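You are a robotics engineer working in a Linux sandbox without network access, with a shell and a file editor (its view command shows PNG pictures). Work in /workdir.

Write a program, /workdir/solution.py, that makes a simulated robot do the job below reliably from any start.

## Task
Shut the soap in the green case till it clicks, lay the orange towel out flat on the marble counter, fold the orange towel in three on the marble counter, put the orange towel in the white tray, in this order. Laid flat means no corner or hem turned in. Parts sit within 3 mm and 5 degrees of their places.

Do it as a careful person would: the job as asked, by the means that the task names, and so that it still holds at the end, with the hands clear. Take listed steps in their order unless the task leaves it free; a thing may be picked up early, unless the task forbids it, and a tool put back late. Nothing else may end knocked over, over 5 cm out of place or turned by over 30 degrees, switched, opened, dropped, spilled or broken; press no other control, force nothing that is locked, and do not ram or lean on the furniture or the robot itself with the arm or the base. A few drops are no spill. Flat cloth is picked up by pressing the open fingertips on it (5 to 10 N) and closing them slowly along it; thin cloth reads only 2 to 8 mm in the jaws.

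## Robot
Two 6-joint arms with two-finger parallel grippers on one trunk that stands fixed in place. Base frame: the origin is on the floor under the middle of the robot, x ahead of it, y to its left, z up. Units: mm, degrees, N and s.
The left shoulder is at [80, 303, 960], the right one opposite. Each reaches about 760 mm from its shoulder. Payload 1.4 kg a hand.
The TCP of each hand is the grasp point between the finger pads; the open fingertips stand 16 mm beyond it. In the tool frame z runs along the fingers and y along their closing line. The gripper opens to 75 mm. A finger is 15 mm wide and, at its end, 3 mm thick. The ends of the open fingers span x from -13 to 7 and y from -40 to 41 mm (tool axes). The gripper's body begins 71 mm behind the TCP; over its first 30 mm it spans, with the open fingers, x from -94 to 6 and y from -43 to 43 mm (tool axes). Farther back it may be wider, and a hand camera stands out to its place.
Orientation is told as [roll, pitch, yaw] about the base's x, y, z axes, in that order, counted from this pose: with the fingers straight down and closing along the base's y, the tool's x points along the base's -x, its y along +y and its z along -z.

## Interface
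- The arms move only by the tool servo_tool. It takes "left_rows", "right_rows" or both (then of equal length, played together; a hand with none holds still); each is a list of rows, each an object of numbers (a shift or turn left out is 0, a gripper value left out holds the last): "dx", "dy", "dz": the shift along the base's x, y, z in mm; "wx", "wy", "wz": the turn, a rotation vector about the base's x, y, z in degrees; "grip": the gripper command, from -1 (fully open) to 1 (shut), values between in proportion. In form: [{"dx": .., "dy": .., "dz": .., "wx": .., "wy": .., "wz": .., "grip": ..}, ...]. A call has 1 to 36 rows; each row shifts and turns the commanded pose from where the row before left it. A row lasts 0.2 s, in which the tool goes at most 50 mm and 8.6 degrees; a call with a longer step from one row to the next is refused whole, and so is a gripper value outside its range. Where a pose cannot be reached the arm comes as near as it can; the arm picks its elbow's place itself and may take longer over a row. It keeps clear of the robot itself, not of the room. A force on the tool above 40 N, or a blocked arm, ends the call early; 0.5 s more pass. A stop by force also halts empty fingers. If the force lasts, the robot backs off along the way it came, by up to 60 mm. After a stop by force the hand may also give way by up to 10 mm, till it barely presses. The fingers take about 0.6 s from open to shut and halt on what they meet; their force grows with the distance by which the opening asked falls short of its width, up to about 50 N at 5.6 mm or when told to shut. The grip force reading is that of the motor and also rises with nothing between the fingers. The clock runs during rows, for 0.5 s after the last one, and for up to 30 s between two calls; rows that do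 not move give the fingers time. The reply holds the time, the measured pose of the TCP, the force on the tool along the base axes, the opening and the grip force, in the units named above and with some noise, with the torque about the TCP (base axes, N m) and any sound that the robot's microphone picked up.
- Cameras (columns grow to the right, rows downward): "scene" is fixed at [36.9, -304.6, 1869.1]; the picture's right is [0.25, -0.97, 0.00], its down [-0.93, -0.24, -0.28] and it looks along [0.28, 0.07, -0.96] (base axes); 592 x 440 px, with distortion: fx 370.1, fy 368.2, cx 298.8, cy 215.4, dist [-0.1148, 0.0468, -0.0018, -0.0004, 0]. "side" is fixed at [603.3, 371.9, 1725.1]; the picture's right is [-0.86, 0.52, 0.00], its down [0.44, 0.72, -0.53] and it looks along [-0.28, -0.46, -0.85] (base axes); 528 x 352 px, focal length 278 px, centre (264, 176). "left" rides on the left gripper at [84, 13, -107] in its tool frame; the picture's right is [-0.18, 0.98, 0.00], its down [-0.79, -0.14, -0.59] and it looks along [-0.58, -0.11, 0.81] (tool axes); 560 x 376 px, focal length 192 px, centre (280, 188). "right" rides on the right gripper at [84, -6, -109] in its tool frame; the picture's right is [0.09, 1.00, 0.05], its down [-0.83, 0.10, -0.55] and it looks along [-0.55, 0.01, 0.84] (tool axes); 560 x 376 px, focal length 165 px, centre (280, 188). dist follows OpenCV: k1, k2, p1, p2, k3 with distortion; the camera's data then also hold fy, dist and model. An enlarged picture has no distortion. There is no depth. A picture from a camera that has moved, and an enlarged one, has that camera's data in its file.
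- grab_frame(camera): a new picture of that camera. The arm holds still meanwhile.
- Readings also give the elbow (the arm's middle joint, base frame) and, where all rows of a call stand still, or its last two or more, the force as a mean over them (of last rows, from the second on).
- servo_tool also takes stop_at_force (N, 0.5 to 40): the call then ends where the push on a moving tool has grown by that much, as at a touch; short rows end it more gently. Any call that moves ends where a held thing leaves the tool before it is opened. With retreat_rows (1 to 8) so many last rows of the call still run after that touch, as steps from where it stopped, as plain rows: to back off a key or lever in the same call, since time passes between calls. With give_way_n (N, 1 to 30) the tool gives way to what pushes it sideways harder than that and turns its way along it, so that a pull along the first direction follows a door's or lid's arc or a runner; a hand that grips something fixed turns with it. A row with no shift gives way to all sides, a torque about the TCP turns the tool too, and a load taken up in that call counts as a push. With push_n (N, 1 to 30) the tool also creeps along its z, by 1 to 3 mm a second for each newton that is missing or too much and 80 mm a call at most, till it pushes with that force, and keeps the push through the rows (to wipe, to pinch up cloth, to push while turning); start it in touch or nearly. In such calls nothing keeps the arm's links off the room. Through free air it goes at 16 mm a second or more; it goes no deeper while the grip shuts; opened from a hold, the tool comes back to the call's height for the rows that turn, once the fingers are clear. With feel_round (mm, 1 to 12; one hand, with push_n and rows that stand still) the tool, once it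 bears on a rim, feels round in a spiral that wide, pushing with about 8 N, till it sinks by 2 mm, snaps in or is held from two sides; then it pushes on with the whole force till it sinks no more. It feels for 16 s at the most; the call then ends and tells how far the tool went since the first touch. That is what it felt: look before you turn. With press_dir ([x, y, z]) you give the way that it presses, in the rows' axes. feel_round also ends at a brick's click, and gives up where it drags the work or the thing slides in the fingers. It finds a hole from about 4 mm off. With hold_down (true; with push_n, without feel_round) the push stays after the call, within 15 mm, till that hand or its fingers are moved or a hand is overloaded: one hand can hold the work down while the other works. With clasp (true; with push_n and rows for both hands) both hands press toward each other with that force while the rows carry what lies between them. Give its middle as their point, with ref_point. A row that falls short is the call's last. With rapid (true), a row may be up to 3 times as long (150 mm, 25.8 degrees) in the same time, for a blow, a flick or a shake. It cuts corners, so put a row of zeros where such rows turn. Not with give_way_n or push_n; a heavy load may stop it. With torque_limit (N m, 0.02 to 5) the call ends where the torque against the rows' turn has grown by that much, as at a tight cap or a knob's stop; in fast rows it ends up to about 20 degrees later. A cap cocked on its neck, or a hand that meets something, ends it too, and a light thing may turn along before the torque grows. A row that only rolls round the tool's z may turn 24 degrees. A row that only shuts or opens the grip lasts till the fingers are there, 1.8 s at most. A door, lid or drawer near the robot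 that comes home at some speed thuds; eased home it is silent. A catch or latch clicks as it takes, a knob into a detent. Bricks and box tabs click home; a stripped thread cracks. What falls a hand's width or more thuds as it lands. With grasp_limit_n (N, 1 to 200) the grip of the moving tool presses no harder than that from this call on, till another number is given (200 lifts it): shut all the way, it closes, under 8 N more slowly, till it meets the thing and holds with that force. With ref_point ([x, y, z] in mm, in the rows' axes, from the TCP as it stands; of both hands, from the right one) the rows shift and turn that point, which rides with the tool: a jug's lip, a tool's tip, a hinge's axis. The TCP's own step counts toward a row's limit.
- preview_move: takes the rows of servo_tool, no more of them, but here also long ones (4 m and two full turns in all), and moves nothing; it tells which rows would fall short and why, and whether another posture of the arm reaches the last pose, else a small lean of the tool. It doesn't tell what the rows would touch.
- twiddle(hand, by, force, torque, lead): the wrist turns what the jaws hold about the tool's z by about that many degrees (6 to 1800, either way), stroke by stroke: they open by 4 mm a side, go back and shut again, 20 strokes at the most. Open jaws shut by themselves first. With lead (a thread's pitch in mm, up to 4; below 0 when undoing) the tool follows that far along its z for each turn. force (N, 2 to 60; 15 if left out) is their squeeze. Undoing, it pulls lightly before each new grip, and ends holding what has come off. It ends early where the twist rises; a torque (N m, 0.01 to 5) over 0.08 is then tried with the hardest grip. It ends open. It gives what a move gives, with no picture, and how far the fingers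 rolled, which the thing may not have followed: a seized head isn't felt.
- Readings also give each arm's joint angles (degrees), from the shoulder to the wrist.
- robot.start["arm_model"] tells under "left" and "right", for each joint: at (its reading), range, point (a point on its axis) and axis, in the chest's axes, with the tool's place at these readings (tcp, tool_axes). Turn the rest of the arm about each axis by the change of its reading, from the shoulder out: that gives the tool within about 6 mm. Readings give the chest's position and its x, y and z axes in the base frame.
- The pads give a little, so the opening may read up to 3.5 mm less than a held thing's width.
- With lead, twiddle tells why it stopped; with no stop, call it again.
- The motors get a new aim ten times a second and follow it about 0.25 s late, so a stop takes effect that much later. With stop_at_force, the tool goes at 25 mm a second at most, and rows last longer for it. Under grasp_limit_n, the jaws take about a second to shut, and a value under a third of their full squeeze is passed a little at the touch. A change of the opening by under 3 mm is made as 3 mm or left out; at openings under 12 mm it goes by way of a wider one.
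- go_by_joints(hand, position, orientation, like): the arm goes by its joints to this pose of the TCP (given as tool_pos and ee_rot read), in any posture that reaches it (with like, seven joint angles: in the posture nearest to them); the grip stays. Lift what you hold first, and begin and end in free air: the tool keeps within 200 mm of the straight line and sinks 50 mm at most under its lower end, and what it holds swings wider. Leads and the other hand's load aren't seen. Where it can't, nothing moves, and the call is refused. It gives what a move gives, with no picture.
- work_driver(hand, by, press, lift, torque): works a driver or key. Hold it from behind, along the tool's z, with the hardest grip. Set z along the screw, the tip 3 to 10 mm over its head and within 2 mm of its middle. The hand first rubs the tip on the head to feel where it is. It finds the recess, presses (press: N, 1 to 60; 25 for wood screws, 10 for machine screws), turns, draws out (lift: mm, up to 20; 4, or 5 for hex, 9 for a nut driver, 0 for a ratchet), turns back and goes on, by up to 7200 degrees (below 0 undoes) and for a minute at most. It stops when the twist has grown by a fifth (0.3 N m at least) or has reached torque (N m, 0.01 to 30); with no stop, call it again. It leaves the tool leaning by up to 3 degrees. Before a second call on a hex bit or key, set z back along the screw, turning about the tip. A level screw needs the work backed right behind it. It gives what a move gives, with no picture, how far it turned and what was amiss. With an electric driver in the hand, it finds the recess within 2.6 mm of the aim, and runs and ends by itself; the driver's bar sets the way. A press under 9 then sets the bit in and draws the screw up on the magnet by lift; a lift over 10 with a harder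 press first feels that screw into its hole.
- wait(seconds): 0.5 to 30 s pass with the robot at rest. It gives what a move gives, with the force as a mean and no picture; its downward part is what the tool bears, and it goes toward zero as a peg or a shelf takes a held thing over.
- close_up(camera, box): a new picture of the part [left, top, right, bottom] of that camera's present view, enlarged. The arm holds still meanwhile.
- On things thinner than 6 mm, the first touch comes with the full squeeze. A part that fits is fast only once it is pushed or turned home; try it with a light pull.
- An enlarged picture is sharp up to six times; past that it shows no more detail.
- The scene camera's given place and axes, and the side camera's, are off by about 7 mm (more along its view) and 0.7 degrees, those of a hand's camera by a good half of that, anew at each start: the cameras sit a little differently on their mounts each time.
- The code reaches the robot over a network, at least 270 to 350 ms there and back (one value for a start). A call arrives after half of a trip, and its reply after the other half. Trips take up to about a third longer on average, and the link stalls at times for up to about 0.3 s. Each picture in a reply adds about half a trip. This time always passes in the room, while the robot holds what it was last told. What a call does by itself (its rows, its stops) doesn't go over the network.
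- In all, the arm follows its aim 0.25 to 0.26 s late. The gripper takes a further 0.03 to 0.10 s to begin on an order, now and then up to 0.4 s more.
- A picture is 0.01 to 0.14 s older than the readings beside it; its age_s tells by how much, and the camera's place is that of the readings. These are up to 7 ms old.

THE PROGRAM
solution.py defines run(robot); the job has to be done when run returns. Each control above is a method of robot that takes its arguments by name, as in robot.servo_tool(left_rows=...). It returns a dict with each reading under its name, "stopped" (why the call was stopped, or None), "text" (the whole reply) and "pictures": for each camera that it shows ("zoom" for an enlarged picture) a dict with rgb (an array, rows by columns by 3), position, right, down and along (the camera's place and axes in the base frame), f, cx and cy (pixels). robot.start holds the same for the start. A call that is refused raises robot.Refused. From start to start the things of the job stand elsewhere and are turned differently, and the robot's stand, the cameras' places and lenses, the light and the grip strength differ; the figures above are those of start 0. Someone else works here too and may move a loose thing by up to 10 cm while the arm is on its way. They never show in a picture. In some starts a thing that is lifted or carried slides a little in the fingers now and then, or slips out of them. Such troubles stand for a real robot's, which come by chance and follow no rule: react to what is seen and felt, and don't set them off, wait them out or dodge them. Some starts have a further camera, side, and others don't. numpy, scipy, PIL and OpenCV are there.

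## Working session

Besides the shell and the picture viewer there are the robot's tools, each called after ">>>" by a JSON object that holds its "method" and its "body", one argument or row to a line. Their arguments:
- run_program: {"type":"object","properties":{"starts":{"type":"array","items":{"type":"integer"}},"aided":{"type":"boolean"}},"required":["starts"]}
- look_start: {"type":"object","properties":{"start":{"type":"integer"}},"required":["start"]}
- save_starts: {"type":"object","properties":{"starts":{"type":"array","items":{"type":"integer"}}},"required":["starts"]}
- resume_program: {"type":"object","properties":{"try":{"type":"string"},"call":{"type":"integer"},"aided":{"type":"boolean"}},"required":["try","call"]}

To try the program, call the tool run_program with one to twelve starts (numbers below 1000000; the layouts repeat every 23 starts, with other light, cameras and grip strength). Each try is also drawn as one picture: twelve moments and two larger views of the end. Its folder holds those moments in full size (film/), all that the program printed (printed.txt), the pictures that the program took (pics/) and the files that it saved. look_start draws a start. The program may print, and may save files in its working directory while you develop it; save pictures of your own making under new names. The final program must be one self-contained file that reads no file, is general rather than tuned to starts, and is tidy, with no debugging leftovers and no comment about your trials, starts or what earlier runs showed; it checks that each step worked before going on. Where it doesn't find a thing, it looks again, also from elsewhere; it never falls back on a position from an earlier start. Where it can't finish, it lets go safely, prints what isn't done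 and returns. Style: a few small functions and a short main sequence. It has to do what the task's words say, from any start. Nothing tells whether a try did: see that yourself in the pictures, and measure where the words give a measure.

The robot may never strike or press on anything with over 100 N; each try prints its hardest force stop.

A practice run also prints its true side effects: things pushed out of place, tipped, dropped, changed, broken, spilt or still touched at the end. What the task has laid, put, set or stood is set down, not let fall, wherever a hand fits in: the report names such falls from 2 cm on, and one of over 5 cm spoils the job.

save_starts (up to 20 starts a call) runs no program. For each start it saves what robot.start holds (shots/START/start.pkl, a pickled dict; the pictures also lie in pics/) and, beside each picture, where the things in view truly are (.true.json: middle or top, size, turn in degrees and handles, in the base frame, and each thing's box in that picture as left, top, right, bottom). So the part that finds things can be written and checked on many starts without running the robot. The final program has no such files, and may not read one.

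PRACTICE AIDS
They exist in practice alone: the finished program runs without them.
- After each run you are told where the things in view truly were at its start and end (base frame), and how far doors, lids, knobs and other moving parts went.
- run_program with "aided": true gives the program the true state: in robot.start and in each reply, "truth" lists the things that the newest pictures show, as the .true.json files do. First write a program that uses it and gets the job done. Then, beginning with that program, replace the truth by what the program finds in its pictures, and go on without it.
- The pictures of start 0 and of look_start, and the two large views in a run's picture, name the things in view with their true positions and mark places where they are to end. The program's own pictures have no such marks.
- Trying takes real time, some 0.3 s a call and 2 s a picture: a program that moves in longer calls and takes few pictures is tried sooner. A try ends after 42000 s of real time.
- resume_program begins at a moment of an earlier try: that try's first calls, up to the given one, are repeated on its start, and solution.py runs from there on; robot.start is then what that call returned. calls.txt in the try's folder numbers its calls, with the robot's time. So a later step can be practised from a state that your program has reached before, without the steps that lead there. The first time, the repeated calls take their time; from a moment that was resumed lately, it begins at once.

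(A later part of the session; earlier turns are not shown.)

```bash
cd /workdir; cat src/c_counter.py src/g_main.py src/e_fold.py
```

```text
from b_see import *


# ---------------------------------------------------------------- the counter

LENGTH, WIDTH = 390.0, 240.0                 # of the towel
HAND_BOX = np.array([[-94, -50, -260], [110, 50, -87]])         # round a hand's body and camera, in tool axes
CRUISE = 945.0                               # with the fingertips at this level a hand passes over everything


def orange_cloth(view, where):
    """Mask of the large orange thing near the middle of a top view, or None."""
    _, red, yellow = shades(view.rgb, where)
    warm, remote = red + yellow, 300 + np.linalg.norm(view.points - view.points.mean((0, 1)), axis=-1)
    cores = blobs(grown(where & (red > 0.21) & (warm > 0.58), -5 / view.step), 8000 / view.step**2)
    if not cores:
        return None
    core = max(cores, key=lambda blob: np.sum(remote[blob]**-2))
    rich = (warm > 0.45 * np.median(warm[core])) & (red > 0.5 * np.median(red[core]))
    rich &= view.seen & (yellow > 0.03) & grown(core, 25 / view.step)
    return ndimage.binary_fill_holes(blobs(grown(grown(rich, -1.5), 1.5))[0])


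def front_edge(view):
    """A point on the counter's front edge, and the heading that leads from it onto the counter."""
    bright, red, yellow = shades(view.rgb, view.seen)
    marble = view.seen & (bright > -0.35) & (np.abs(red) < 0.08) & (np.abs(yellow) < 0.14)
    tone = (bright - np.abs(red) - np.abs(yellow)).astype(np.float32)
    middle, best = view.points.mean((0, 1)), []
    depth, length = np.meshgrid(np.arange(-400, 200, view.step), np.arange(-700, 700, 8.0))
    for angle in np.arange(-15, 15, 0.25):
        pixels = view.pixel(middle + depth[..., None] * toward(angle) + length[..., None] * toward(angle + 90))
        tones, bare = sample(tone, pixels), sample(marble.astype(np.float32), pixels)
        inside = ndimage.uniform_filter1d(bare, 4, axis=1)[:, 7:]
        scores = (np.clip(np.abs(tones[:, 4:-3] - tones[:, :-7]) - 0.03, 0, 0.15) * inside).mean(0)
        best.append((scores.max(), angle, depth[0, scores.argmax() + 3]))
    _, angle, depth = max(best)
    return middle + depth * toward(angle), angle


class Counter:
    """The marble top, with places on it told as depth from its front edge, side along that edge, and height."""

    def __init__(self, robot, hands):
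        self.robot, self.hands = robot, hands
        park(hands)
        self.origin, self.yaw = front_edge(self.overview())
        self.axes = rot(UP * self.yaw)
        self.find_room()
        hands[0].post = hands[1].post = self.find_post()
        self.chart = survey(robot, self.at(170, self.end - 320), (250, 440))
        depth, side, _ = np.moveaxis(self.local(self.chart.points), -1, 0)
        self.chart.pattern = veins(self.chart)[0] * (depth > 20) * (side > self.end - 580)

    def at(self, depth, side, height=0.0):
        return self.origin + self.axes @ [depth, side, height]

    def local(self, points):
        return (points - self.origin) @ self.axes

    def behind_edge(self, view):
        return view.seen & (self.local(view.points)[..., 0] > 0)

    def overview(self):
        return TopView([500, 0, 765], (420, 1000), 3).add(self.robot.grab_frame(camera="scene")["pictures"]["scene"])

    def views(self, middle, half, step=1.0):
        """Top views of a place, for as long as more are wanted: by the scene camera, wider, and by a hand's."""
        yield survey(self.robot, middle, half, step)
        yield survey(self.robot, middle, np.add(half, 100), step)
        hand = nearest(self.hands, middle)
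        hand.play(hand.swing_to([heading(middle - hand.root), 15, 65, 65, 0, 0]))
        view = TopView(middle, np.add(half, 100), step).add(hand.picture())
        park(self.hands)
        yield view

    def look(self):
        """Takes the hands away and returns a fresh top view of the towel, with its mask and its points."""
        park(self.hands)
        rough = self.overview()
        towel = orange_cloth(rough, self.behind_edge(rough))
        for view in self.views(self.at(150, -300) if towel is None else rough.points[towel].mean(0), (220, 300)):
            view.towel = orange_cloth(view, self.behind_edge(view))
            if view.towel is not None:
                self.view, view.cloth = view, view.points[view.towel]
                return view
        raise Failed("the towel is not in sight")

    def find_room(self):
        """Notes the things round the towel, and the left end, the middle and the far side of the room they leave."""
        close, view = self.look(), self.overview()
        places, (bright, red, yellow) = self.local(view.points), shades(view.rgb, self.behind_edge(view))
        taken = (np.abs(red + yellow) > 0.17) | (np.abs(red) > 0.15) | (bright < -0.7)
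        taken &= view.seen & (places[..., 0] > 20) & ~grown(sample(np.uint8(close.towel), close.pixel(view.points)) > 0, 4)
        taken = grown(grown(taken, -3), 3)
        self.things, self.green = places[taken], red[taken] < -0.15
        heap, sides = self.local(close.cloth)[:, 1], self.things[self.things[:, 0] < 170, 1]
        self.end = sides[sides > heap.max() + 50].min(initial=heap.min() + 650)
        self.middle = np.clip(self.local(np.zeros(3))[1], self.end - 340, self.end - 230)
        behind = self.things[np.abs(self.things[:, 1] - self.middle) < LENGTH / 2 + 10, 0]
        self.far = np.clip(behind.min(initial=300) - 3, WIDTH - 8, WIDTH + 18)

    def find_post(self):
        """Points along the blue lever that stands upright behind the soap's board, if there is one."""
        view = survey(self.robot, self.at(350, self.end + 20, 55), 130, 2)
        _, red, yellow = shades(view.rgb, view.seen)
        for lever in blobs((red + yellow < -0.27) & (red < -0.06) & (yellow < -0.06), 80)[:1]:
            distances = np.linalg.norm((view.points[lever] - view.eye + 200 * self.axes[:, 0])[:, :2], axis=1)
            foot = view.points[lever][distances < distances.min() + 35].mean(0)
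            return np.linspace(foot, foot + self.axes @ [0, -30, 190], 12)
        return np.zeros((0, 3))


class Hand(Arm):
    """An arm that checks by its camera where its fingertips truly are."""

    def __init__(self, robot, side):
        super().__init__(robot, side)
        self.mount, self.post = np.zeros(3), np.zeros((0, 3))

    def clearance(self, tip, axes):
        """How much more than a safe distance the hand's body keeps from the post."""
        points = (self.post - tip) @ axes
        return np.linalg.norm(points - np.clip(points, *HAND_BOX), axis=1).min(initial=np.inf) - 26

    def slack(self, tip, axes):
        return min(super().slack(tip, axes), self.clearance(tip, axes))

    def yaw(self):
        return heading(self.goal[1][:, 1]) - 90

    def picture(self, points=None, margin=20):
        """A picture from the hand's camera, enlarged round these points in the tool frame if any are given."""
        if points is None:
            camera = self.robot.grab_frame(camera=self.side)["pictures"][self.side]
        else:
            whole, (tip, axes) = self.robot.start["pictures"][self.side], self.reading(self.robot.start)
            pixels = project(whole, self.root + tip + points @ axes.T)
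            box = np.clip([pixels.min(0) - margin, pixels.max(0) + margin], 0, whole["rgb"].shape[1::-1])
            camera = self.robot.close_up(camera=self.side, box=box.ravel().tolist())["pictures"]["zoom"]
        (read, read_axes), (tip, axes) = self.reading(), self.pose()
        seat = (camera["position"] - self.root - read) @ read_axes + self.mount
        return moved_camera(camera, tip + axes @ seat, axes @ read_axes.T @ camera_axes(camera))

    def find_fingertips(self):
        error = mount_error(self.picture(OPEN_TIPS, 32), *self.pose())
        if error is not None:
            self.mount = self.mount + error
        return error is not None

    def sight(self, chart):
        """Corrects the hand's pose by the marble's veins; tells whether they were recognised."""
        camera, (tip, axes) = self.picture(), self.pose()
        found = locate_camera(camera, chart)
        if found is None or found["matches"] < 30:
            DBG("sight", found and found["matches"])
            return False
        turn = rotvec(camera_axes(found) @ camera_axes(camera).T)
        shift = found["position"] + rot(turn) @ (tip - camera["position"]) - tip
        DBG("sight", self.side, found["matches"], shift, turn)
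        if np.linalg.norm(turn) > (2.5 if self.error.any() else 12):
            return False
        self.correct(tip + shift, rot(turn) @ axes, 0.6 + (50 / found["matches"])**3)
        return True

    def calibrate(self, counter, spot):
        """Finds out, over a bare spot of the marble, where the fingertips truly are: by sight, then by touch."""
        axes = self.leaning(spot, tool_axes(heading(spot - self.root), 5))
        self.play([grip_row(75)] + self.travel(spot + 70 * UP, axes))
        if not (self.find_fingertips() and self.sight(counter.chart)):
            return False
        self.play([grip_row(10)] + self.line(spot + 15 * UP, speed=100) + self.line(spot - 10 * UP, speed=30))
        height = self.pose()[0][2] - spot[2] - 3 * abs(axes[2, 0])
        DBG("say", "mount", self.mount, "touch", height.round(1), axes[2, 0].round(2))
        self.move(spot + 70 * UP, speed=100)
        self.mount += np.clip(height, -8, 8) * axes[2]
        self.error[8] -= np.clip(height, -8, 8)
        self.goal = self.forward(self.aim)
        return True

    def leaning(self, tip, axes):
        """These axes, leaned outward as far as the reach to tip and the post demand."""
        for lean in np.arange(0, 85, 1.5):
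            leaned = rot(toward(heading(tip - self.root) - 90) * lean) @ axes
            _, _, elbow, wrist, _, _ = self.joints(tip, leaned)
            reached = elbow > LOW[2] + np.interp(tip[2], [850, 1200], [5, 25]) and wrist < HIGH[3] - 2
            if reached and (lean > 30 or self.clearance(tip, leaned) > 0):
                break
        return leaned

    def rise(self, level=CRUISE):
        """Rows that take the fingertips straight up to this level, if they are well below it."""
        above = np.r_[self.goal[0][:2], level]
        return self.line(above, self.leaning(above, self.goal[1])) if self.goal[0][2] < level - 30 else []

    def travel(self, tip, axes):
        """Rows that take the fingertips up, over, and down to tip."""
        above = np.r_[tip[:2], CRUISE]
        return self.rise() + self.swing_to(self.joints(above, self.leaning(above, axes))) + self.line(tip, axes)


def nearest(hands, *places):
    return min(hands, key=lambda hand: max(np.linalg.norm(place - hand.root) for place in places))


def park(hands):
    """Swings the arms up and out to the sides, clear of the counter and of the scene camera's view."""
    rows = [hand.rise() + hand.swing_to([75 * np.sign(hand.root[1]), 0, 95, 80, 0, 0]) for hand in hands]
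    if max(map(len, rows)) > 1:
        together(hands, rows)
    for hand in hands:
        DBG("sight", "park", hand.side, hand.aim + hand.bias - hand.posture(), hand.bias)
        if np.abs(hand.aim + hand.bias - hand.posture()).max() > 2.5:
            hand.resync()


from f_soap import *


# ---------------------------------------------------------------- the job

def calibrate(counter, hand):
    """Calibrates a hand over the nearest bare spot of the marble, or over another if that fails."""
    heap = counter.local(counter.view.cloth)[:, 1].max()
    side = min(max(counter.local(hand.root)[1], heap + 110), counter.end - 95)
    inward = np.sign(heap + counter.end - 2 * side)
    if not any(hand.calibrate(counter, counter.at(depth, side + inward * step)) for depth, step in ((70, 0), (100, 30), (50, 60))):
        raise Failed(f"the {hand.side} hand does not find its bearings")
    park([hand])


def stow_towel(counter, hands):
    """Lays the towel flat, folds it and puts it in the tray, starting over where it comes undone."""
    counter.find_room()
    for _ in range(DBG("rounds", 4)):
        lay_out(counter, hands)
        if fold_in_three(counter, hands) and put_in_tray(counter, hands):
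            return
    raise Failed("the towel does not stay folded")
from d_towel import *


# ---------------------------------------------------------------- folding, and the tray

TRAY = np.array([305.0, 205.0, 25.0])


def turn_over(counter, hands, spot, goal):
    """Pinches the cloth between a spot and the hem behind it, and lays that spot face down at goal."""
    way, radius = toward(heading(goal - spot)), np.linalg.norm(goal - spot) / 2
    options = [(least_lean(hand, spot - 22 * way, yaw) + abs(skew) + np.linalg.norm(goal - hand.root) / 10, hand, yaw)
               for hand, skew in product(hands, (0, -15, 15, -30, 30))
               for yaw in [counter.yaw + wrapped(heading(way) + 90 - counter.yaw, 180) + skew]]
    flaw, hand, yaw = min(options, key=lambda option: option[0])
    if flaw == np.inf:
        return False
    axes, shares = tool_axes(yaw, least_lean(hand, spot - 22 * way, yaw)), np.arange(1, 21) / 20
    poise(counter, hand, spot - 22 * way, axes, 46)
    press(hand, spot - 22 * way)
    rows = hand.line(hand.goal[0] + 22 * way, speed=20)
    hand.play([row | grip_row(width) for row, width in zip(rows, np.linspace(40, 0, len(rows)))] + [grip_row(0)])
    DBG("shut", hand)
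    tips = [spot + share * (goal - spot) + 0.65 * radius * np.sin(np.pi * share) * UP for share in shares]
    postures = [hand.joints(tip, hand.leaning(tip, rot(np.cross(UP, way) * 55 * share) @ axes))
                for tip, share in zip(tips, shares)]
    carried = hand.width() > 2.4 and hand.play(hand.through(postures))
    hand.play([grip_row(36)] + hand.line(hand.goal[0] + 40 * way * carried + 40 * UP, speed=100))
    carry([hand], [hand.goal[0] + 50 * UP])
    return carried


def has_thirds(shape, thirds):
    """Whether the towel's outline is a neat oblong of so many thirds of its length."""
    return shape.gap < 16 and abs(shape.deep - WIDTH - 3) < 24 and abs(shape.wide - thirds * LENGTH / 3 - 3) < 25


def fold_flap(counter, hands, turn, thirds, bare, height):
    """Folds one end of the towel in, corner by corner, till so many thirds are left; tells whether they are.

    The flap goes the way of this turn from the counter's depth, and leaves so much of the towel bare."""
    started = False
    for _ in range(5):
        view, shape = counter.view, rectangle(counter)
        DBG("look", counter)
        if has_thirds(shape, thirds + 1):
            way, away = toward(shape.yaw + turn), toward(shape.yaw)
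            corner = shape.middle - shape.wide / 2 * way - shape.deep / 2 * away
            spot = corner + 40 * way + max(15, 8 - counter.local(corner)[0]) * away
            started = turn_over(counter, hands, spot, corner + (shape.wide - bare - 50) * way + 5 * away + height * UP)
        elif started and not has_thirds(shape, thirds):
            near, far = farthest(view, way - away), farthest(view, way + away)
            way, away = toward(heading(far - near) + turn), unit(far - near)
            loose = towel_end(view, farthest(view, -way))
            turn_over(counter, hands, loose.place + 42 * toward(loose.inward),
                      far - (bare + 42) * way - 26 * away + height * UP)
        else:
            break
        counter.look()
    return has_thirds(rectangle(counter), thirds)


def fold_in_three(counter, hands):
    return fold_flap(counter, hands, -90, 2, LENGTH / 3 + 17, 35) and fold_flap(counter, hands, 90, 1, 4, 45)


def find_tray(counter):
    """The middle of the tray's floor and the heading of its long side: a plain white oblong with a sharp rim."""
    for view in counter.views(counter.at(190, counter.end + 270, TRAY[2]), 330, 2.5):
        bright, red, yellow = shades(view.rgb, counter.behind_edge(view))
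        warm = red + yellow
        veined = blur(np.abs(blur(warm, 0.8) - blur(warm, 3.2)), 1.6)
        plain = (view.seen & (bright > -0.4) & (warm > -0.25)) * np.clip(0.5 - 10 * warm, 0, 1) / (1 + (veined / 0.008)**2)
        covered = grown(sample(np.uint8(counter.view.towel), counter.view.pixel(view.points)) > 0, 4)
        score, middle, yaw = find_oblong(view, np.where(covered, 0.6, plain), TRAY, counter.yaw + np.arange(-30, 31, 1.5))
        DBG("say", "tray", counter.local(middle), yaw, round(score, 3))
        if score > 0.011:
            return view.lowered(middle, counter.origin[2] + TRAY[2]) - (TRAY[2] - 4) * UP, yaw
    raise Failed("the tray is not in sight")


def plan_stack(hands, shape, goal, goal_yaw):
    """The best Pinch across the near end of the folded towel for laying it at goal, or None."""
    tip, options = shape.middle - 68 * toward(shape.yaw) + 6 * UP, []
    for hand, across, flip, lean in product(hands, (90, -90, 75, -75), (0, 180), range(0, 31, 5)):
        yaw, turn, end = shape.yaw + across, goal_yaw + flip - shape.yaw, goal - 50 * toward(goal_yaw + flip)
        last = tool_axes(yaw + turn, lean)
        leaned = hand.leaning(end, last)
        tilt = np.linalg.norm(rotvec(leaned @ last.T))
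        if tilt < min(35 - lean, 12) and min(hand.slack(tip - 15 * UP, tool_axes(yaw, lean)), hand.slack(end, leaned)) > 1:
            options.append(Pinch(lean + 2 * tilt + flip / 10 - 1.5 * abs(across), hand, None, tip, yaw, lean, 70, turn))
    return min(options, key=lambda option: option.flaw, default=None)


def move_stack(counter, plan, shape, goal):
    """Lifts the folded towel by one end, and lays it down at goal from its other end on."""
    hand, away = plan.hand, toward(shape.yaw + plan.turn)
    first, last = (tool_axes(plan.yaw + turn, plan.lean) for turn in (0, plan.turn))

    def go(tip, axes, speed):
        return hand.line(tip, hand.leaning(tip, axes), speed)

    if pinch(counter, plan) and hand.width() > 7:
        rows = go(plan.tip + 50 * toward(shape.yaw) + 110 * UP, first, 150)
        rows += go(plan.tip + 90 * toward(shape.yaw) + 265 * UP, first, 150) + go(goal + 20 * away + 265 * UP, last, 150)
        for along, height, speed in ((92, 195, 80), (56, 145, 120), (-28, 80, 120), (-50, 30, 60), (-50, 8, 60)):
            rows += go(goal + along * away + height * UP, last, speed)
        if hand.play(rows):
            rows = hand.line(hand.goal[0] - 30 * away, speed=30)
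            hand.play([row | grip_row(width) for row, width in zip(rows, np.linspace(25, 72, len(rows)))])
    hand.play([grip_row(72)] + hand.rise(hand.goal[0][2] + 90))


def put_in_tray(counter, hands):
    """Lays the folded towel in the tray; tells whether it lies there, still folded."""
    for _ in range(6):
        shape, (goal, yaw) = rectangle(counter), find_tray(counter)
        DBG("look", counter)
        if not has_thirds(shape._replace(gap=shape.gap - 6), 1):
            break
        if np.all(np.abs((counter.view.cloth - goal) @ rot(UP * yaw)) < TRAY / 2):
            return True
        if not plan_stack(hands, shape, goal, yaw):
            goal, yaw = counter.at(130, counter.end - 80), counter.yaw
        plan = plan_stack(hands, shape, goal, yaw)
        if not plan:
            break
        move_stack(counter, plan, shape, goal)
        counter.look()
    return False
```

```bash
cd /workdir; cat src/d_towel.py
```

```text
from c_counter import *


# ---------------------------------------------------------------- the towel

Corner = namedtuple("Corner", "flaw place inward angle")
Oblong = namedtuple("Oblong", "middle yaw deep wide gap")
Pinch = namedtuple("Pinch", "flaw hand corner tip yaw lean opening turn")
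CROWDED = 50                                 # the flaw of a pinch that is only made for want of any other


def cloth_corners(view):
    """The corners of the towel's outline, the cleanest right angles first."""
    edge = ndimage.gaussian_filter1d(outline(view.towel), 1.0, axis=0, mode="wrap")
    run = np.r_[0, np.cumsum(np.linalg.norm(np.diff(edge, axis=0), axis=1))]
    edge = view.place(np.column_stack([np.interp(np.arange(0, run[-1], 1 / view.step), run, c) for c in edge.T]))
    chord = np.linalg.norm(np.roll(edge, 14, 0) - np.roll(edge, -14, 0), axis=1)
    creases = ndimage.gaussian_gradient_magnitude(np.log(view.rgb[..., 1] + 6), 1.5)
    inner, corners = grown(view.towel, -5), []
    for i in np.flatnonzero((chord < 25) & (chord == ndimage.minimum_filter1d(chord, 21, mode="wrap"))):
        legs = [edge[(i + way * np.arange(3, 26)) % len(edge)] for way in (1, -1)]
        ways = [unit(leg[-6:].mean(0) - leg[:6].mean(0)) for leg in legs]
        inward = unit(ways[0] + ways[1])
        near = inner & (np.linalg.norm(view.points - edge[i] - 25 * inward, axis=-1) < 20)
        if view.towel[np.linalg.norm(view.points - edge[i] - 8 * inward, axis=-1) < 2].sum() < 5 or near.sum() < 100:
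            continue
        bow = sum(np.std(np.cross(leg - leg[0], way)[:, 2]) for leg, way in zip(legs, ways))
        angle = np.degrees(np.arccos(ways[0] @ ways[1]))
        flaw = abs(angle - 90) / 20 + bow / 1.5 + np.percentile(creases[near], 95) / 0.06
        corners.append(Corner(flaw, edge[i], heading(inward), angle))
    return sorted(corners, key=lambda corner: corner.flaw)


def farthest(view, direction):
    return view.cloth[np.argmax(view.cloth @ direction)]


def towel_end(view, place, flaw=1.5):
    """The end of the towel at this place of its outline, as a Corner."""
    near = view.cloth[np.linalg.norm(view.cloth - place, axis=1) < 55]
    return Corner(flaw, place, heading(near.mean(0) - place), 360 * len(near) * view.step**2 / (np.pi * 55**2))


def towel_ends(view):
    """The left and the right end of a towel that lies drawn out."""
    left = farthest(view, toward(90))
    right = view.cloth[np.argmax(np.linalg.norm(view.cloth - left, axis=1))]
    return towel_end(view, left), towel_end(view, right)


def hidden_hem(view, start, end):
    """The share of the best nearly straight line between two corners along which no hem shows."""
    along, across = np.meshgrid(np.linspace(0.04, 0.96, 70), np.arange(-50.0, 51), indexing="ij")
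    places = start + along[..., None] * (end - start) + across[..., None] * unit(np.cross(UP, end - start))
    tones = sample(blur(np.log(view.rgb[..., 1] + 6) - view.towel, 0.8), view.pixel(places))
    costs = np.clip(1.3 - np.abs(np.gradient(tones, axis=1)) / 0.04, 0, 1)
    costs[[0, -1]] += np.maximum(np.abs(across[0]) - 14, 0)
    total, bend = costs[0], 0.04 * np.subtract.outer(across[0], across[0])**2
    for cost in costs[1:]:
        total = cost + (total + bend).min(1)
    return total.min() / len(costs)


def crowding(counter, tip, yaw, lean):
    """Whether a finger would miss the counter or meet another thing, or a leaning hand's camera the soap case."""
    place, axes = counter.local(tip), rot(UP * (yaw - counter.yaw))
    ahead, aside, _ = ((counter.things - place) @ axes).T
    behind = np.where(counter.green & (lean > 25), 170, 15)
    return place[0] < 3 + 22 * abs(axes[0, 1]) or np.any((np.abs(aside) < 44) & (-behind < ahead) & (ahead < 40 - lean / 2))


def least_lean(hand, tip, yaw):
    """How far a hand turned to this yaw has to lean to set both fingertips down at tip; infinite if it cannot."""
    for lean in range(0, 41, 5):
        if min(hand.slack(tip + UP * rise, tool_axes(yaw, lean)) for rise in (-10, 50)) > 2:
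            return lean
    return np.inf


def plan_pinch(counter, hand, corner, turn, goal):
    """The best Pinch at a corner that leaves the wrist room to turn it so far on the way to goal, or None."""
    tip, pointed, options = corner.place + 33 * toward(corner.inward), corner.angle < 75, []
    for yaw in heading(tip - hand.root) + np.arange(-110, 111, 10):
        lean, facing = least_lean(hand, tip, yaw), np.cos(np.radians(yaw - corner.inward))
        if lean < np.inf:
            flaw = (1 - facing**2) * (4.0 if pointed else 1.5) + 0.3 * max(facing, 0) + lean / 40
            flaw += CROWDED * crowding(counter, tip, yaw, lean)
            flaw += max(abs(yaw + turn - heading(goal - hand.root)) - 105, 0) / 40
            options.append(Pinch(flaw, hand, corner, tip, yaw, lean, 64 if pointed else 56, turn))
    return min(options, key=lambda option: option.flaw, default=None)


def poise(counter, hand, tip, axes, opening):
    """Brings the fingertips, so far open, above a spot."""
    rows = hand.travel(tip + 60 * UP, axes)
    hand.play([rows[0] | grip_row(opening)] + rows[1:])
    hand.sight(counter.chart)


def press(hand, tip):
    """Sets the fingertips down on the spot below them."""
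    hand.move(tip + 25 * UP, speed=100)
    hand.settle(2.5, 2)
    hand.move(tip - 5 * UP, speed=50)
    DBG("press", hand, tip)


def pinch(counter, plan):
    """Presses the open fingertips on the cloth and shuts them along it; tells whether they hold it."""
    hand = plan.hand
    poise(counter, hand, plan.tip, tool_axes(plan.yaw, plan.lean), plan.opening)
    press(hand, plan.tip)
    if not hand.play([grip_row(plan.opening * share) for share in (0.75, 0.5, 0.25, 0)], grasp_limit_n=200):
        hand.play([grip_row(0)])
    DBG("shut", hand)
    return hand.width() > 2.4


def carry_rows(hand, tips, yaw):
    """Rows through these places of the fingertips, turning to upright at this yaw on the way."""
    start = hand.goal[1]
    tilt = unit(np.cross(-UP, start[:, 2])) * np.degrees(np.arccos(min(-start[2, 2], 1)))
    first = hand.aim[0] + wrapped(heading((rot(-tilt) @ start)[:, 1]) - 90 - hand.aim[0])
    reach = heading(tips[-1] - hand.root)
    last = reach + np.clip((first if yaw is None else yaw) - reach, -112, 112)
    return hand.through([hand.joints(tip, hand.leaning(tip, rot(tilt * (1 - s)) @ tool_axes(first + (last - first) * s)))
                         for tip, s in zip(tips, np.arange(1, len(tips) + 1) / len(tips))])


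def carry(hands, *stations, yaws=None, speed=150.0):
    """Moves the fingertips of these hands in step through stations, each of which has a place for every hand."""
    rows = [[] for _ in hands]
    for tips in stations:
        count = 1 + int(max(np.linalg.norm(tip - hand.goal[0]) for hand, tip in zip(hands, tips)) / (0.2 * speed))
        for hand, tip, yaw, own in zip(hands, tips, yaws or [None, None], rows):
            own += carry_rows(hand, np.linspace(hand.goal[0], tip, max(count, 18 if yaws else 1) + 1)[1:], yaw)
    return together(hands, rows)


def let_go(hands):
    together(hands, [[grip_row(58)]] * len(hands))
    carry(hands, [hand.goal[0] + 90 * UP for hand in hands])


def trail(counter, hand):
    """The way along which this hand can best trail the hanging towel onto the counter."""
    depth, side, _ = counter.local(hand.root)
    start = max(counter.end - 540, side - np.sqrt(max(690**2 - (100 - depth)**2, 0)))
    stop = min(counter.end - 65, side + np.sqrt(max(650**2 - (100 - depth)**2, 0)))
    return [counter.at(100, start + share * (stop - start), height)
            for share, height in ((0, 450), (0.22, 370), (0.82, 45), (1, 20))]


def trail_down(counter, hand, yaw):
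    """Lifts the towel that the hand holds till it hangs free, and trails it onto the counter."""
    way = trail(counter, hand)
    carry([hand], way[:1], yaws=[yaw])
    carry([hand], way[1:2], way[2:3], speed=240)
    carry([hand], way[3:], yaws=[yaw - 90])
    let_go([hand])
    return way[-1:]


def put_down(counter, hands):
    """Lays the towel down if a hand still holds it, and frees the hands; returns where that hand lets go."""
    holder = next((hand for hand in hands[::-1] if 2 < hand.width() < 25 and counter.local(hand.goal[0])[2] > 60), None)
    for hand in hands:
        if hand is not holder:
            let_go([hand])
            park([hand])
    return trail_down(counter, holder, holder.yaw()) if holder else []


def draw_out(counter, hands, corners):
    """Lifts the towel by the best of these corners and trails it along the counter; returns where that is put down."""
    options = []
    for hand, corner, lap in product(hands, corners, (-360, 0, 360)):
        way = trail(counter, hand)
        plan = plan_pinch(counter, hand, corner, wrapped(counter.yaw - corner.inward) + lap, way[0])
        if plan:
            options.append((corner.flaw + 0.4 * plan.flaw + max(380 - (way[-1] - way[0])[1], 0) / 30, plan))
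    if not options:
        raise Failed("the towel is out of reach")
    _, plan = min(options, key=lambda option: option[0])
    if pinch(counter, plan) and carry([plan.hand], [plan.tip + 150 * UP]):
        return trail_down(counter, plan.hand, plan.yaw + plan.turn)
    return put_down(counter, [plan.hand])


def stretch(counter, plans):
    """Lifts two pinched corners and parts them till the cloth between is taut; returns half their distance."""
    hands, yaws, least = [plan.hand for plan in plans], [plan.yaw + plan.turn for plan in plans], np.inf
    for half in np.arange(np.linalg.norm(plans[0].tip - plans[1].tip) / 2 - 20, 225, 8):
        if not carry(hands, [counter.at(100, counter.middle + side, 280) for side in (half, -half)], yaws=yaws):
            return None
        lag = 2 * half - np.linalg.norm(hands[0].pose()[0] - hands[1].pose()[0])
        least, yaws = min(least, lag), None
        DBG("say", "  |", round(2 * half), round(lag))
        if lag > least + 12:
            return half - (lag - least - 5) / 2
    return half


def spread(counter, plans, toward_robot):
    """Stretches the towel between two corners and lays it down; returns where these are put down."""
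    hands, far = [plan.hand for plan in plans], counter.far
    lifted = all(pinch(counter, plan) for plan in plans) and carry(hands, [hand.goal[0] + 100 * UP for hand in hands])
    half = lifted and stretch(counter, plans)
    if half:
        sides = min(counter.middle, counter.end - 65 - half) + np.array([half, -half])
        roots = [counter.local(hand.root) for hand in hands]
        nearest = max(root[0] + np.sqrt(max(150**2 - (side - root[1])**2, 0)) for root, side in zip(roots, sides))
        farthest = [max(root[0] + np.sqrt(max(630**2 - (side - root[1])**2, 0)), 60) for root, side in zip(roots, sides)]
        if toward_robot:
            way, farthest = [(far - 5, 260), (far - 5, 225), (far - 65, 185), (far - 190, 50), (far - 220, 20)], [far, far]
        else:
            way = (max(nearest, -40), 250), (max(nearest, -40), 170), (far - 100, 50), (far - 30, 20)
        stations = [[counter.at(min(depth, limit), side, height) for side, limit in zip(sides, farthest)]
                    for depth, height in way]
        if carry(hands, *stations[:2]) and carry(hands, *stations[2:], speed=200):
            carry(hands, [tip - 18 * UP for tip in stations[-1]], speed=60)
            let_go(hands)
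            return stations[-1]
    return put_down(counter, hands)


def lies_behind(left, right):
    """Whether the cloth runs away from the robot at the cleaner of these two corners."""
    return np.cross(right.place - left.place, toward(min(left, right, key=lambda corner: corner.flaw).inward))[2] > 0


def plan_pair(counter, hands, corners, inward):
    """Pinches for both hands at two corners that are to be turned till they point inward by this angle, or None."""
    plans = [plan_pinch(counter, hand, corner, wrapped(counter.yaw - sign * inward - corner.inward),
                        counter.at(100, counter.middle + sign * 165))
             for hand, corner, sign in zip(hands, corners, (1, -1))]
    return plans if all(plan and plan.flaw < CROWDED for plan in plans) else None


def hem_pair(counter, hands, corners):
    """Pinches at the two ends of a long hem that lies free, or None."""
    options = []
    for left in corners:
        for right in corners:
            way, flaws = right.place - left.place, sorted([left.flaw, right.flaw])
            if abs(np.linalg.norm(way) - LENGTH + 14) < 38 and way[1] < -150 and flaws[0] < 1.2 and flaws[1] < 1.6:
                hidden = hidden_hem(counter.view, left.place, right.place)
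                DBG("say", "  pair", np.round([np.linalg.norm(way), 100 * hidden]))
                plans = hidden < 0.2 and plan_pair(counter, hands, (left, right), 45 if lies_behind(left, right) else 135)
                if plans:
                    options.append((sum(flaws) + 5 * hidden + 0.3 * (plans[0].flaw + plans[1].flaw), plans))
    return min(options, key=lambda option: option[0], default=(0, None))[1]


def rectangle(counter):
    """The Oblong that the towel's outline makes; its gap is how far the cloth stays from the worst corner."""
    view, middle = counter.view, counter.view.cloth.mean(0)
    angle = counter.yaw + wrapped(cv2.minAreaRect(outline(view.towel))[2] - counter.yaw, 90)
    local = (view.cloth - middle) @ rot(UP * angle)
    size = np.sqrt(12) * local.std(0)
    gap = max((size.sum() / 2 - (local @ [a, b, 0]).max()) / np.sqrt(2) for a in (1, -1) for b in (1, -1))
    return Oblong(middle, angle, size[0], size[1], gap)


def ripple(view):
    """How strongly ridges shade the towel: about 0.05 where it lies smooth."""
    weight, tone = np.float32(grown(view.towel, -6)), np.log(view.rgb[..., 1] + 6)
    fine, coarse = (blur(tone * weight, sigma) / (blur(weight, sigma) + 1e-3) for sigma in (2.5, 14))
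    return np.percentile(np.abs(fine - coarse)[weight > 0], 99.5)


def poise_to_slide(counter, hand, spot, shift, opening):
    """Poises the hand over a spot. Far out it is shut and lies on its side, which keeps its camera off the counter."""
    reach = heading(spot - hand.root)
    ways = [(tool_axes(reach, lean), opening) for lean in range(5, 36, 5)]
    ways += [(tool_axes(reach + 80, lean, reach), 0) for lean in range(10, 66, 5)]
    places = spot - 20 * UP, spot + 25 * UP, spot + shift - 20 * UP, spot + shift + 25 * UP
    poise(counter, hand, spot, *next((way for way in ways if min(hand.slack(tip, way[0]) for tip in places) > 3), ways[-1]))


def slide(hand, spot, shift, force):
    """Presses on the thing at the spot below the fingertips and slides it, for as long as they stay on it."""
    press(hand, spot)
    goal, left = hand.pose()[0] + shift, np.linalg.norm(shift)
    going = hand.play(hand.bear_down(force) + [{}])
    while going and left > 4 and (hand.goal[0] - goal) @ unit(shift) < 40 and hand.pose()[0][2] > spot[2] - 10:
        going = hand.move(hand.goal[0] + min(left + 4, 25) * unit(shift), speed=50)
        left = (goal - hand.pose()[0]) @ unit(shift)
    DBG("true", hand, "slid")
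    hand.play(hand.line(np.r_[hand.pose()[0][:2], hand.goal[0][2]]) + hand.bear_down(0) + hand.rise())


def smooth(counter, hands, shape):
    """Slides a hem of the spread towel outward where it is rucked up or overhangs; tells whether there was need."""
    (depths, sides, _), pulls = counter.local(counter.view.cloth).T, []
    for offset, weight in ((0, 1.4), (150, 1), (-150, 1)):
        side = sides.mean() + offset
        near, far = np.percentile(depths[np.abs(sides - side) < 25], [0.5, 99.5])
        lack = max(min(WIDTH + 6 - (far - near), 120 * (ripple(counter.view) - 0.08)), 0)
        pulls.append((weight, min(counter.far - far, lack + 3 * max(-near, 0)), counter.at(far - 30, side), 1))
        pulls.append((weight * 0.8, min(near + 12, lack), counter.at(near + 35, side), -1))
    _, length, spot, sign = max(pulls, key=lambda pull: pull[0] * pull[1])
    if length > 7:
        hand, shift = nearest(hands, spot), sign * length * toward(shape.yaw)
        DBG("say", "  smooth", sign * length.round())
        poise_to_slide(counter, hand, spot, shift, 50)
        slide(hand, spot, shift, 4)
    return length > 7


def open_further(counter, hands, held, by_hem):
    """Spreads the towel by a free hem or by its ends, or else draws it out; returns where it was let go."""
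    view, corners = counter.view, cloth_corners(counter.view)
    for tip in held:
        for i in np.flatnonzero([np.linalg.norm(corner.place - tip) < 70 for corner in corners])[:1]:
            corners[i] = corners[i]._replace(flaw=np.clip(corners[i].flaw, 1.1, 1.5))
    pair, ends = by_hem and hem_pair(counter, hands, corners), towel_ends(view)
    if pair:
        return spread(counter, pair, lies_behind(*[plan.corner for plan in pair]))
    if len(held) == 1:
        pair = np.linalg.norm(ends[0].place - ends[1].place) > 350 and plan_pair(counter, hands, ends, 90)
        if pair:
            return spread(counter, pair, False)
        corners.append(ends[1]._replace(flaw=0))
    corners += [towel_end(view, farthest(view, toward(way)), 5) for way in range(0, 360, 60)]
    return draw_out(counter, hands, [corner for corner in corners
                                     if all(np.linalg.norm(corner.place - tip) > 70 for tip in held)])


def lay_out(counter, hands):
    """Works at the towel until it lies flat."""
    held, strokes, shares = [], 0, [0.0]
    for attempt in range(DBG("tries", 40)):
        view, shape = counter.look(), rectangle(counter)
        share = len(view.cloth) / (LENGTH * WIDTH)
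        DBG("look", counter)
        if share > 0.72 and shape.gap < 25 and shape.wide > LENGTH - 30 and strokes < 4 and smooth(counter, hands, shape):
            strokes += 1
        elif share > 0.96 and shape.gap < 12 and ripple(view) < 0.13 + 0.003 * attempt:
            return
        else:
            gaining = share > 1.1 * shares[-1] or share > 0.8 and len(shares) < 6
            held, strokes = open_further(counter, hands, held, gaining), 0
            shares = shares + [share] if len(held) == 2 else [0.0]
    raise Failed("the towel does not lie flat")
```

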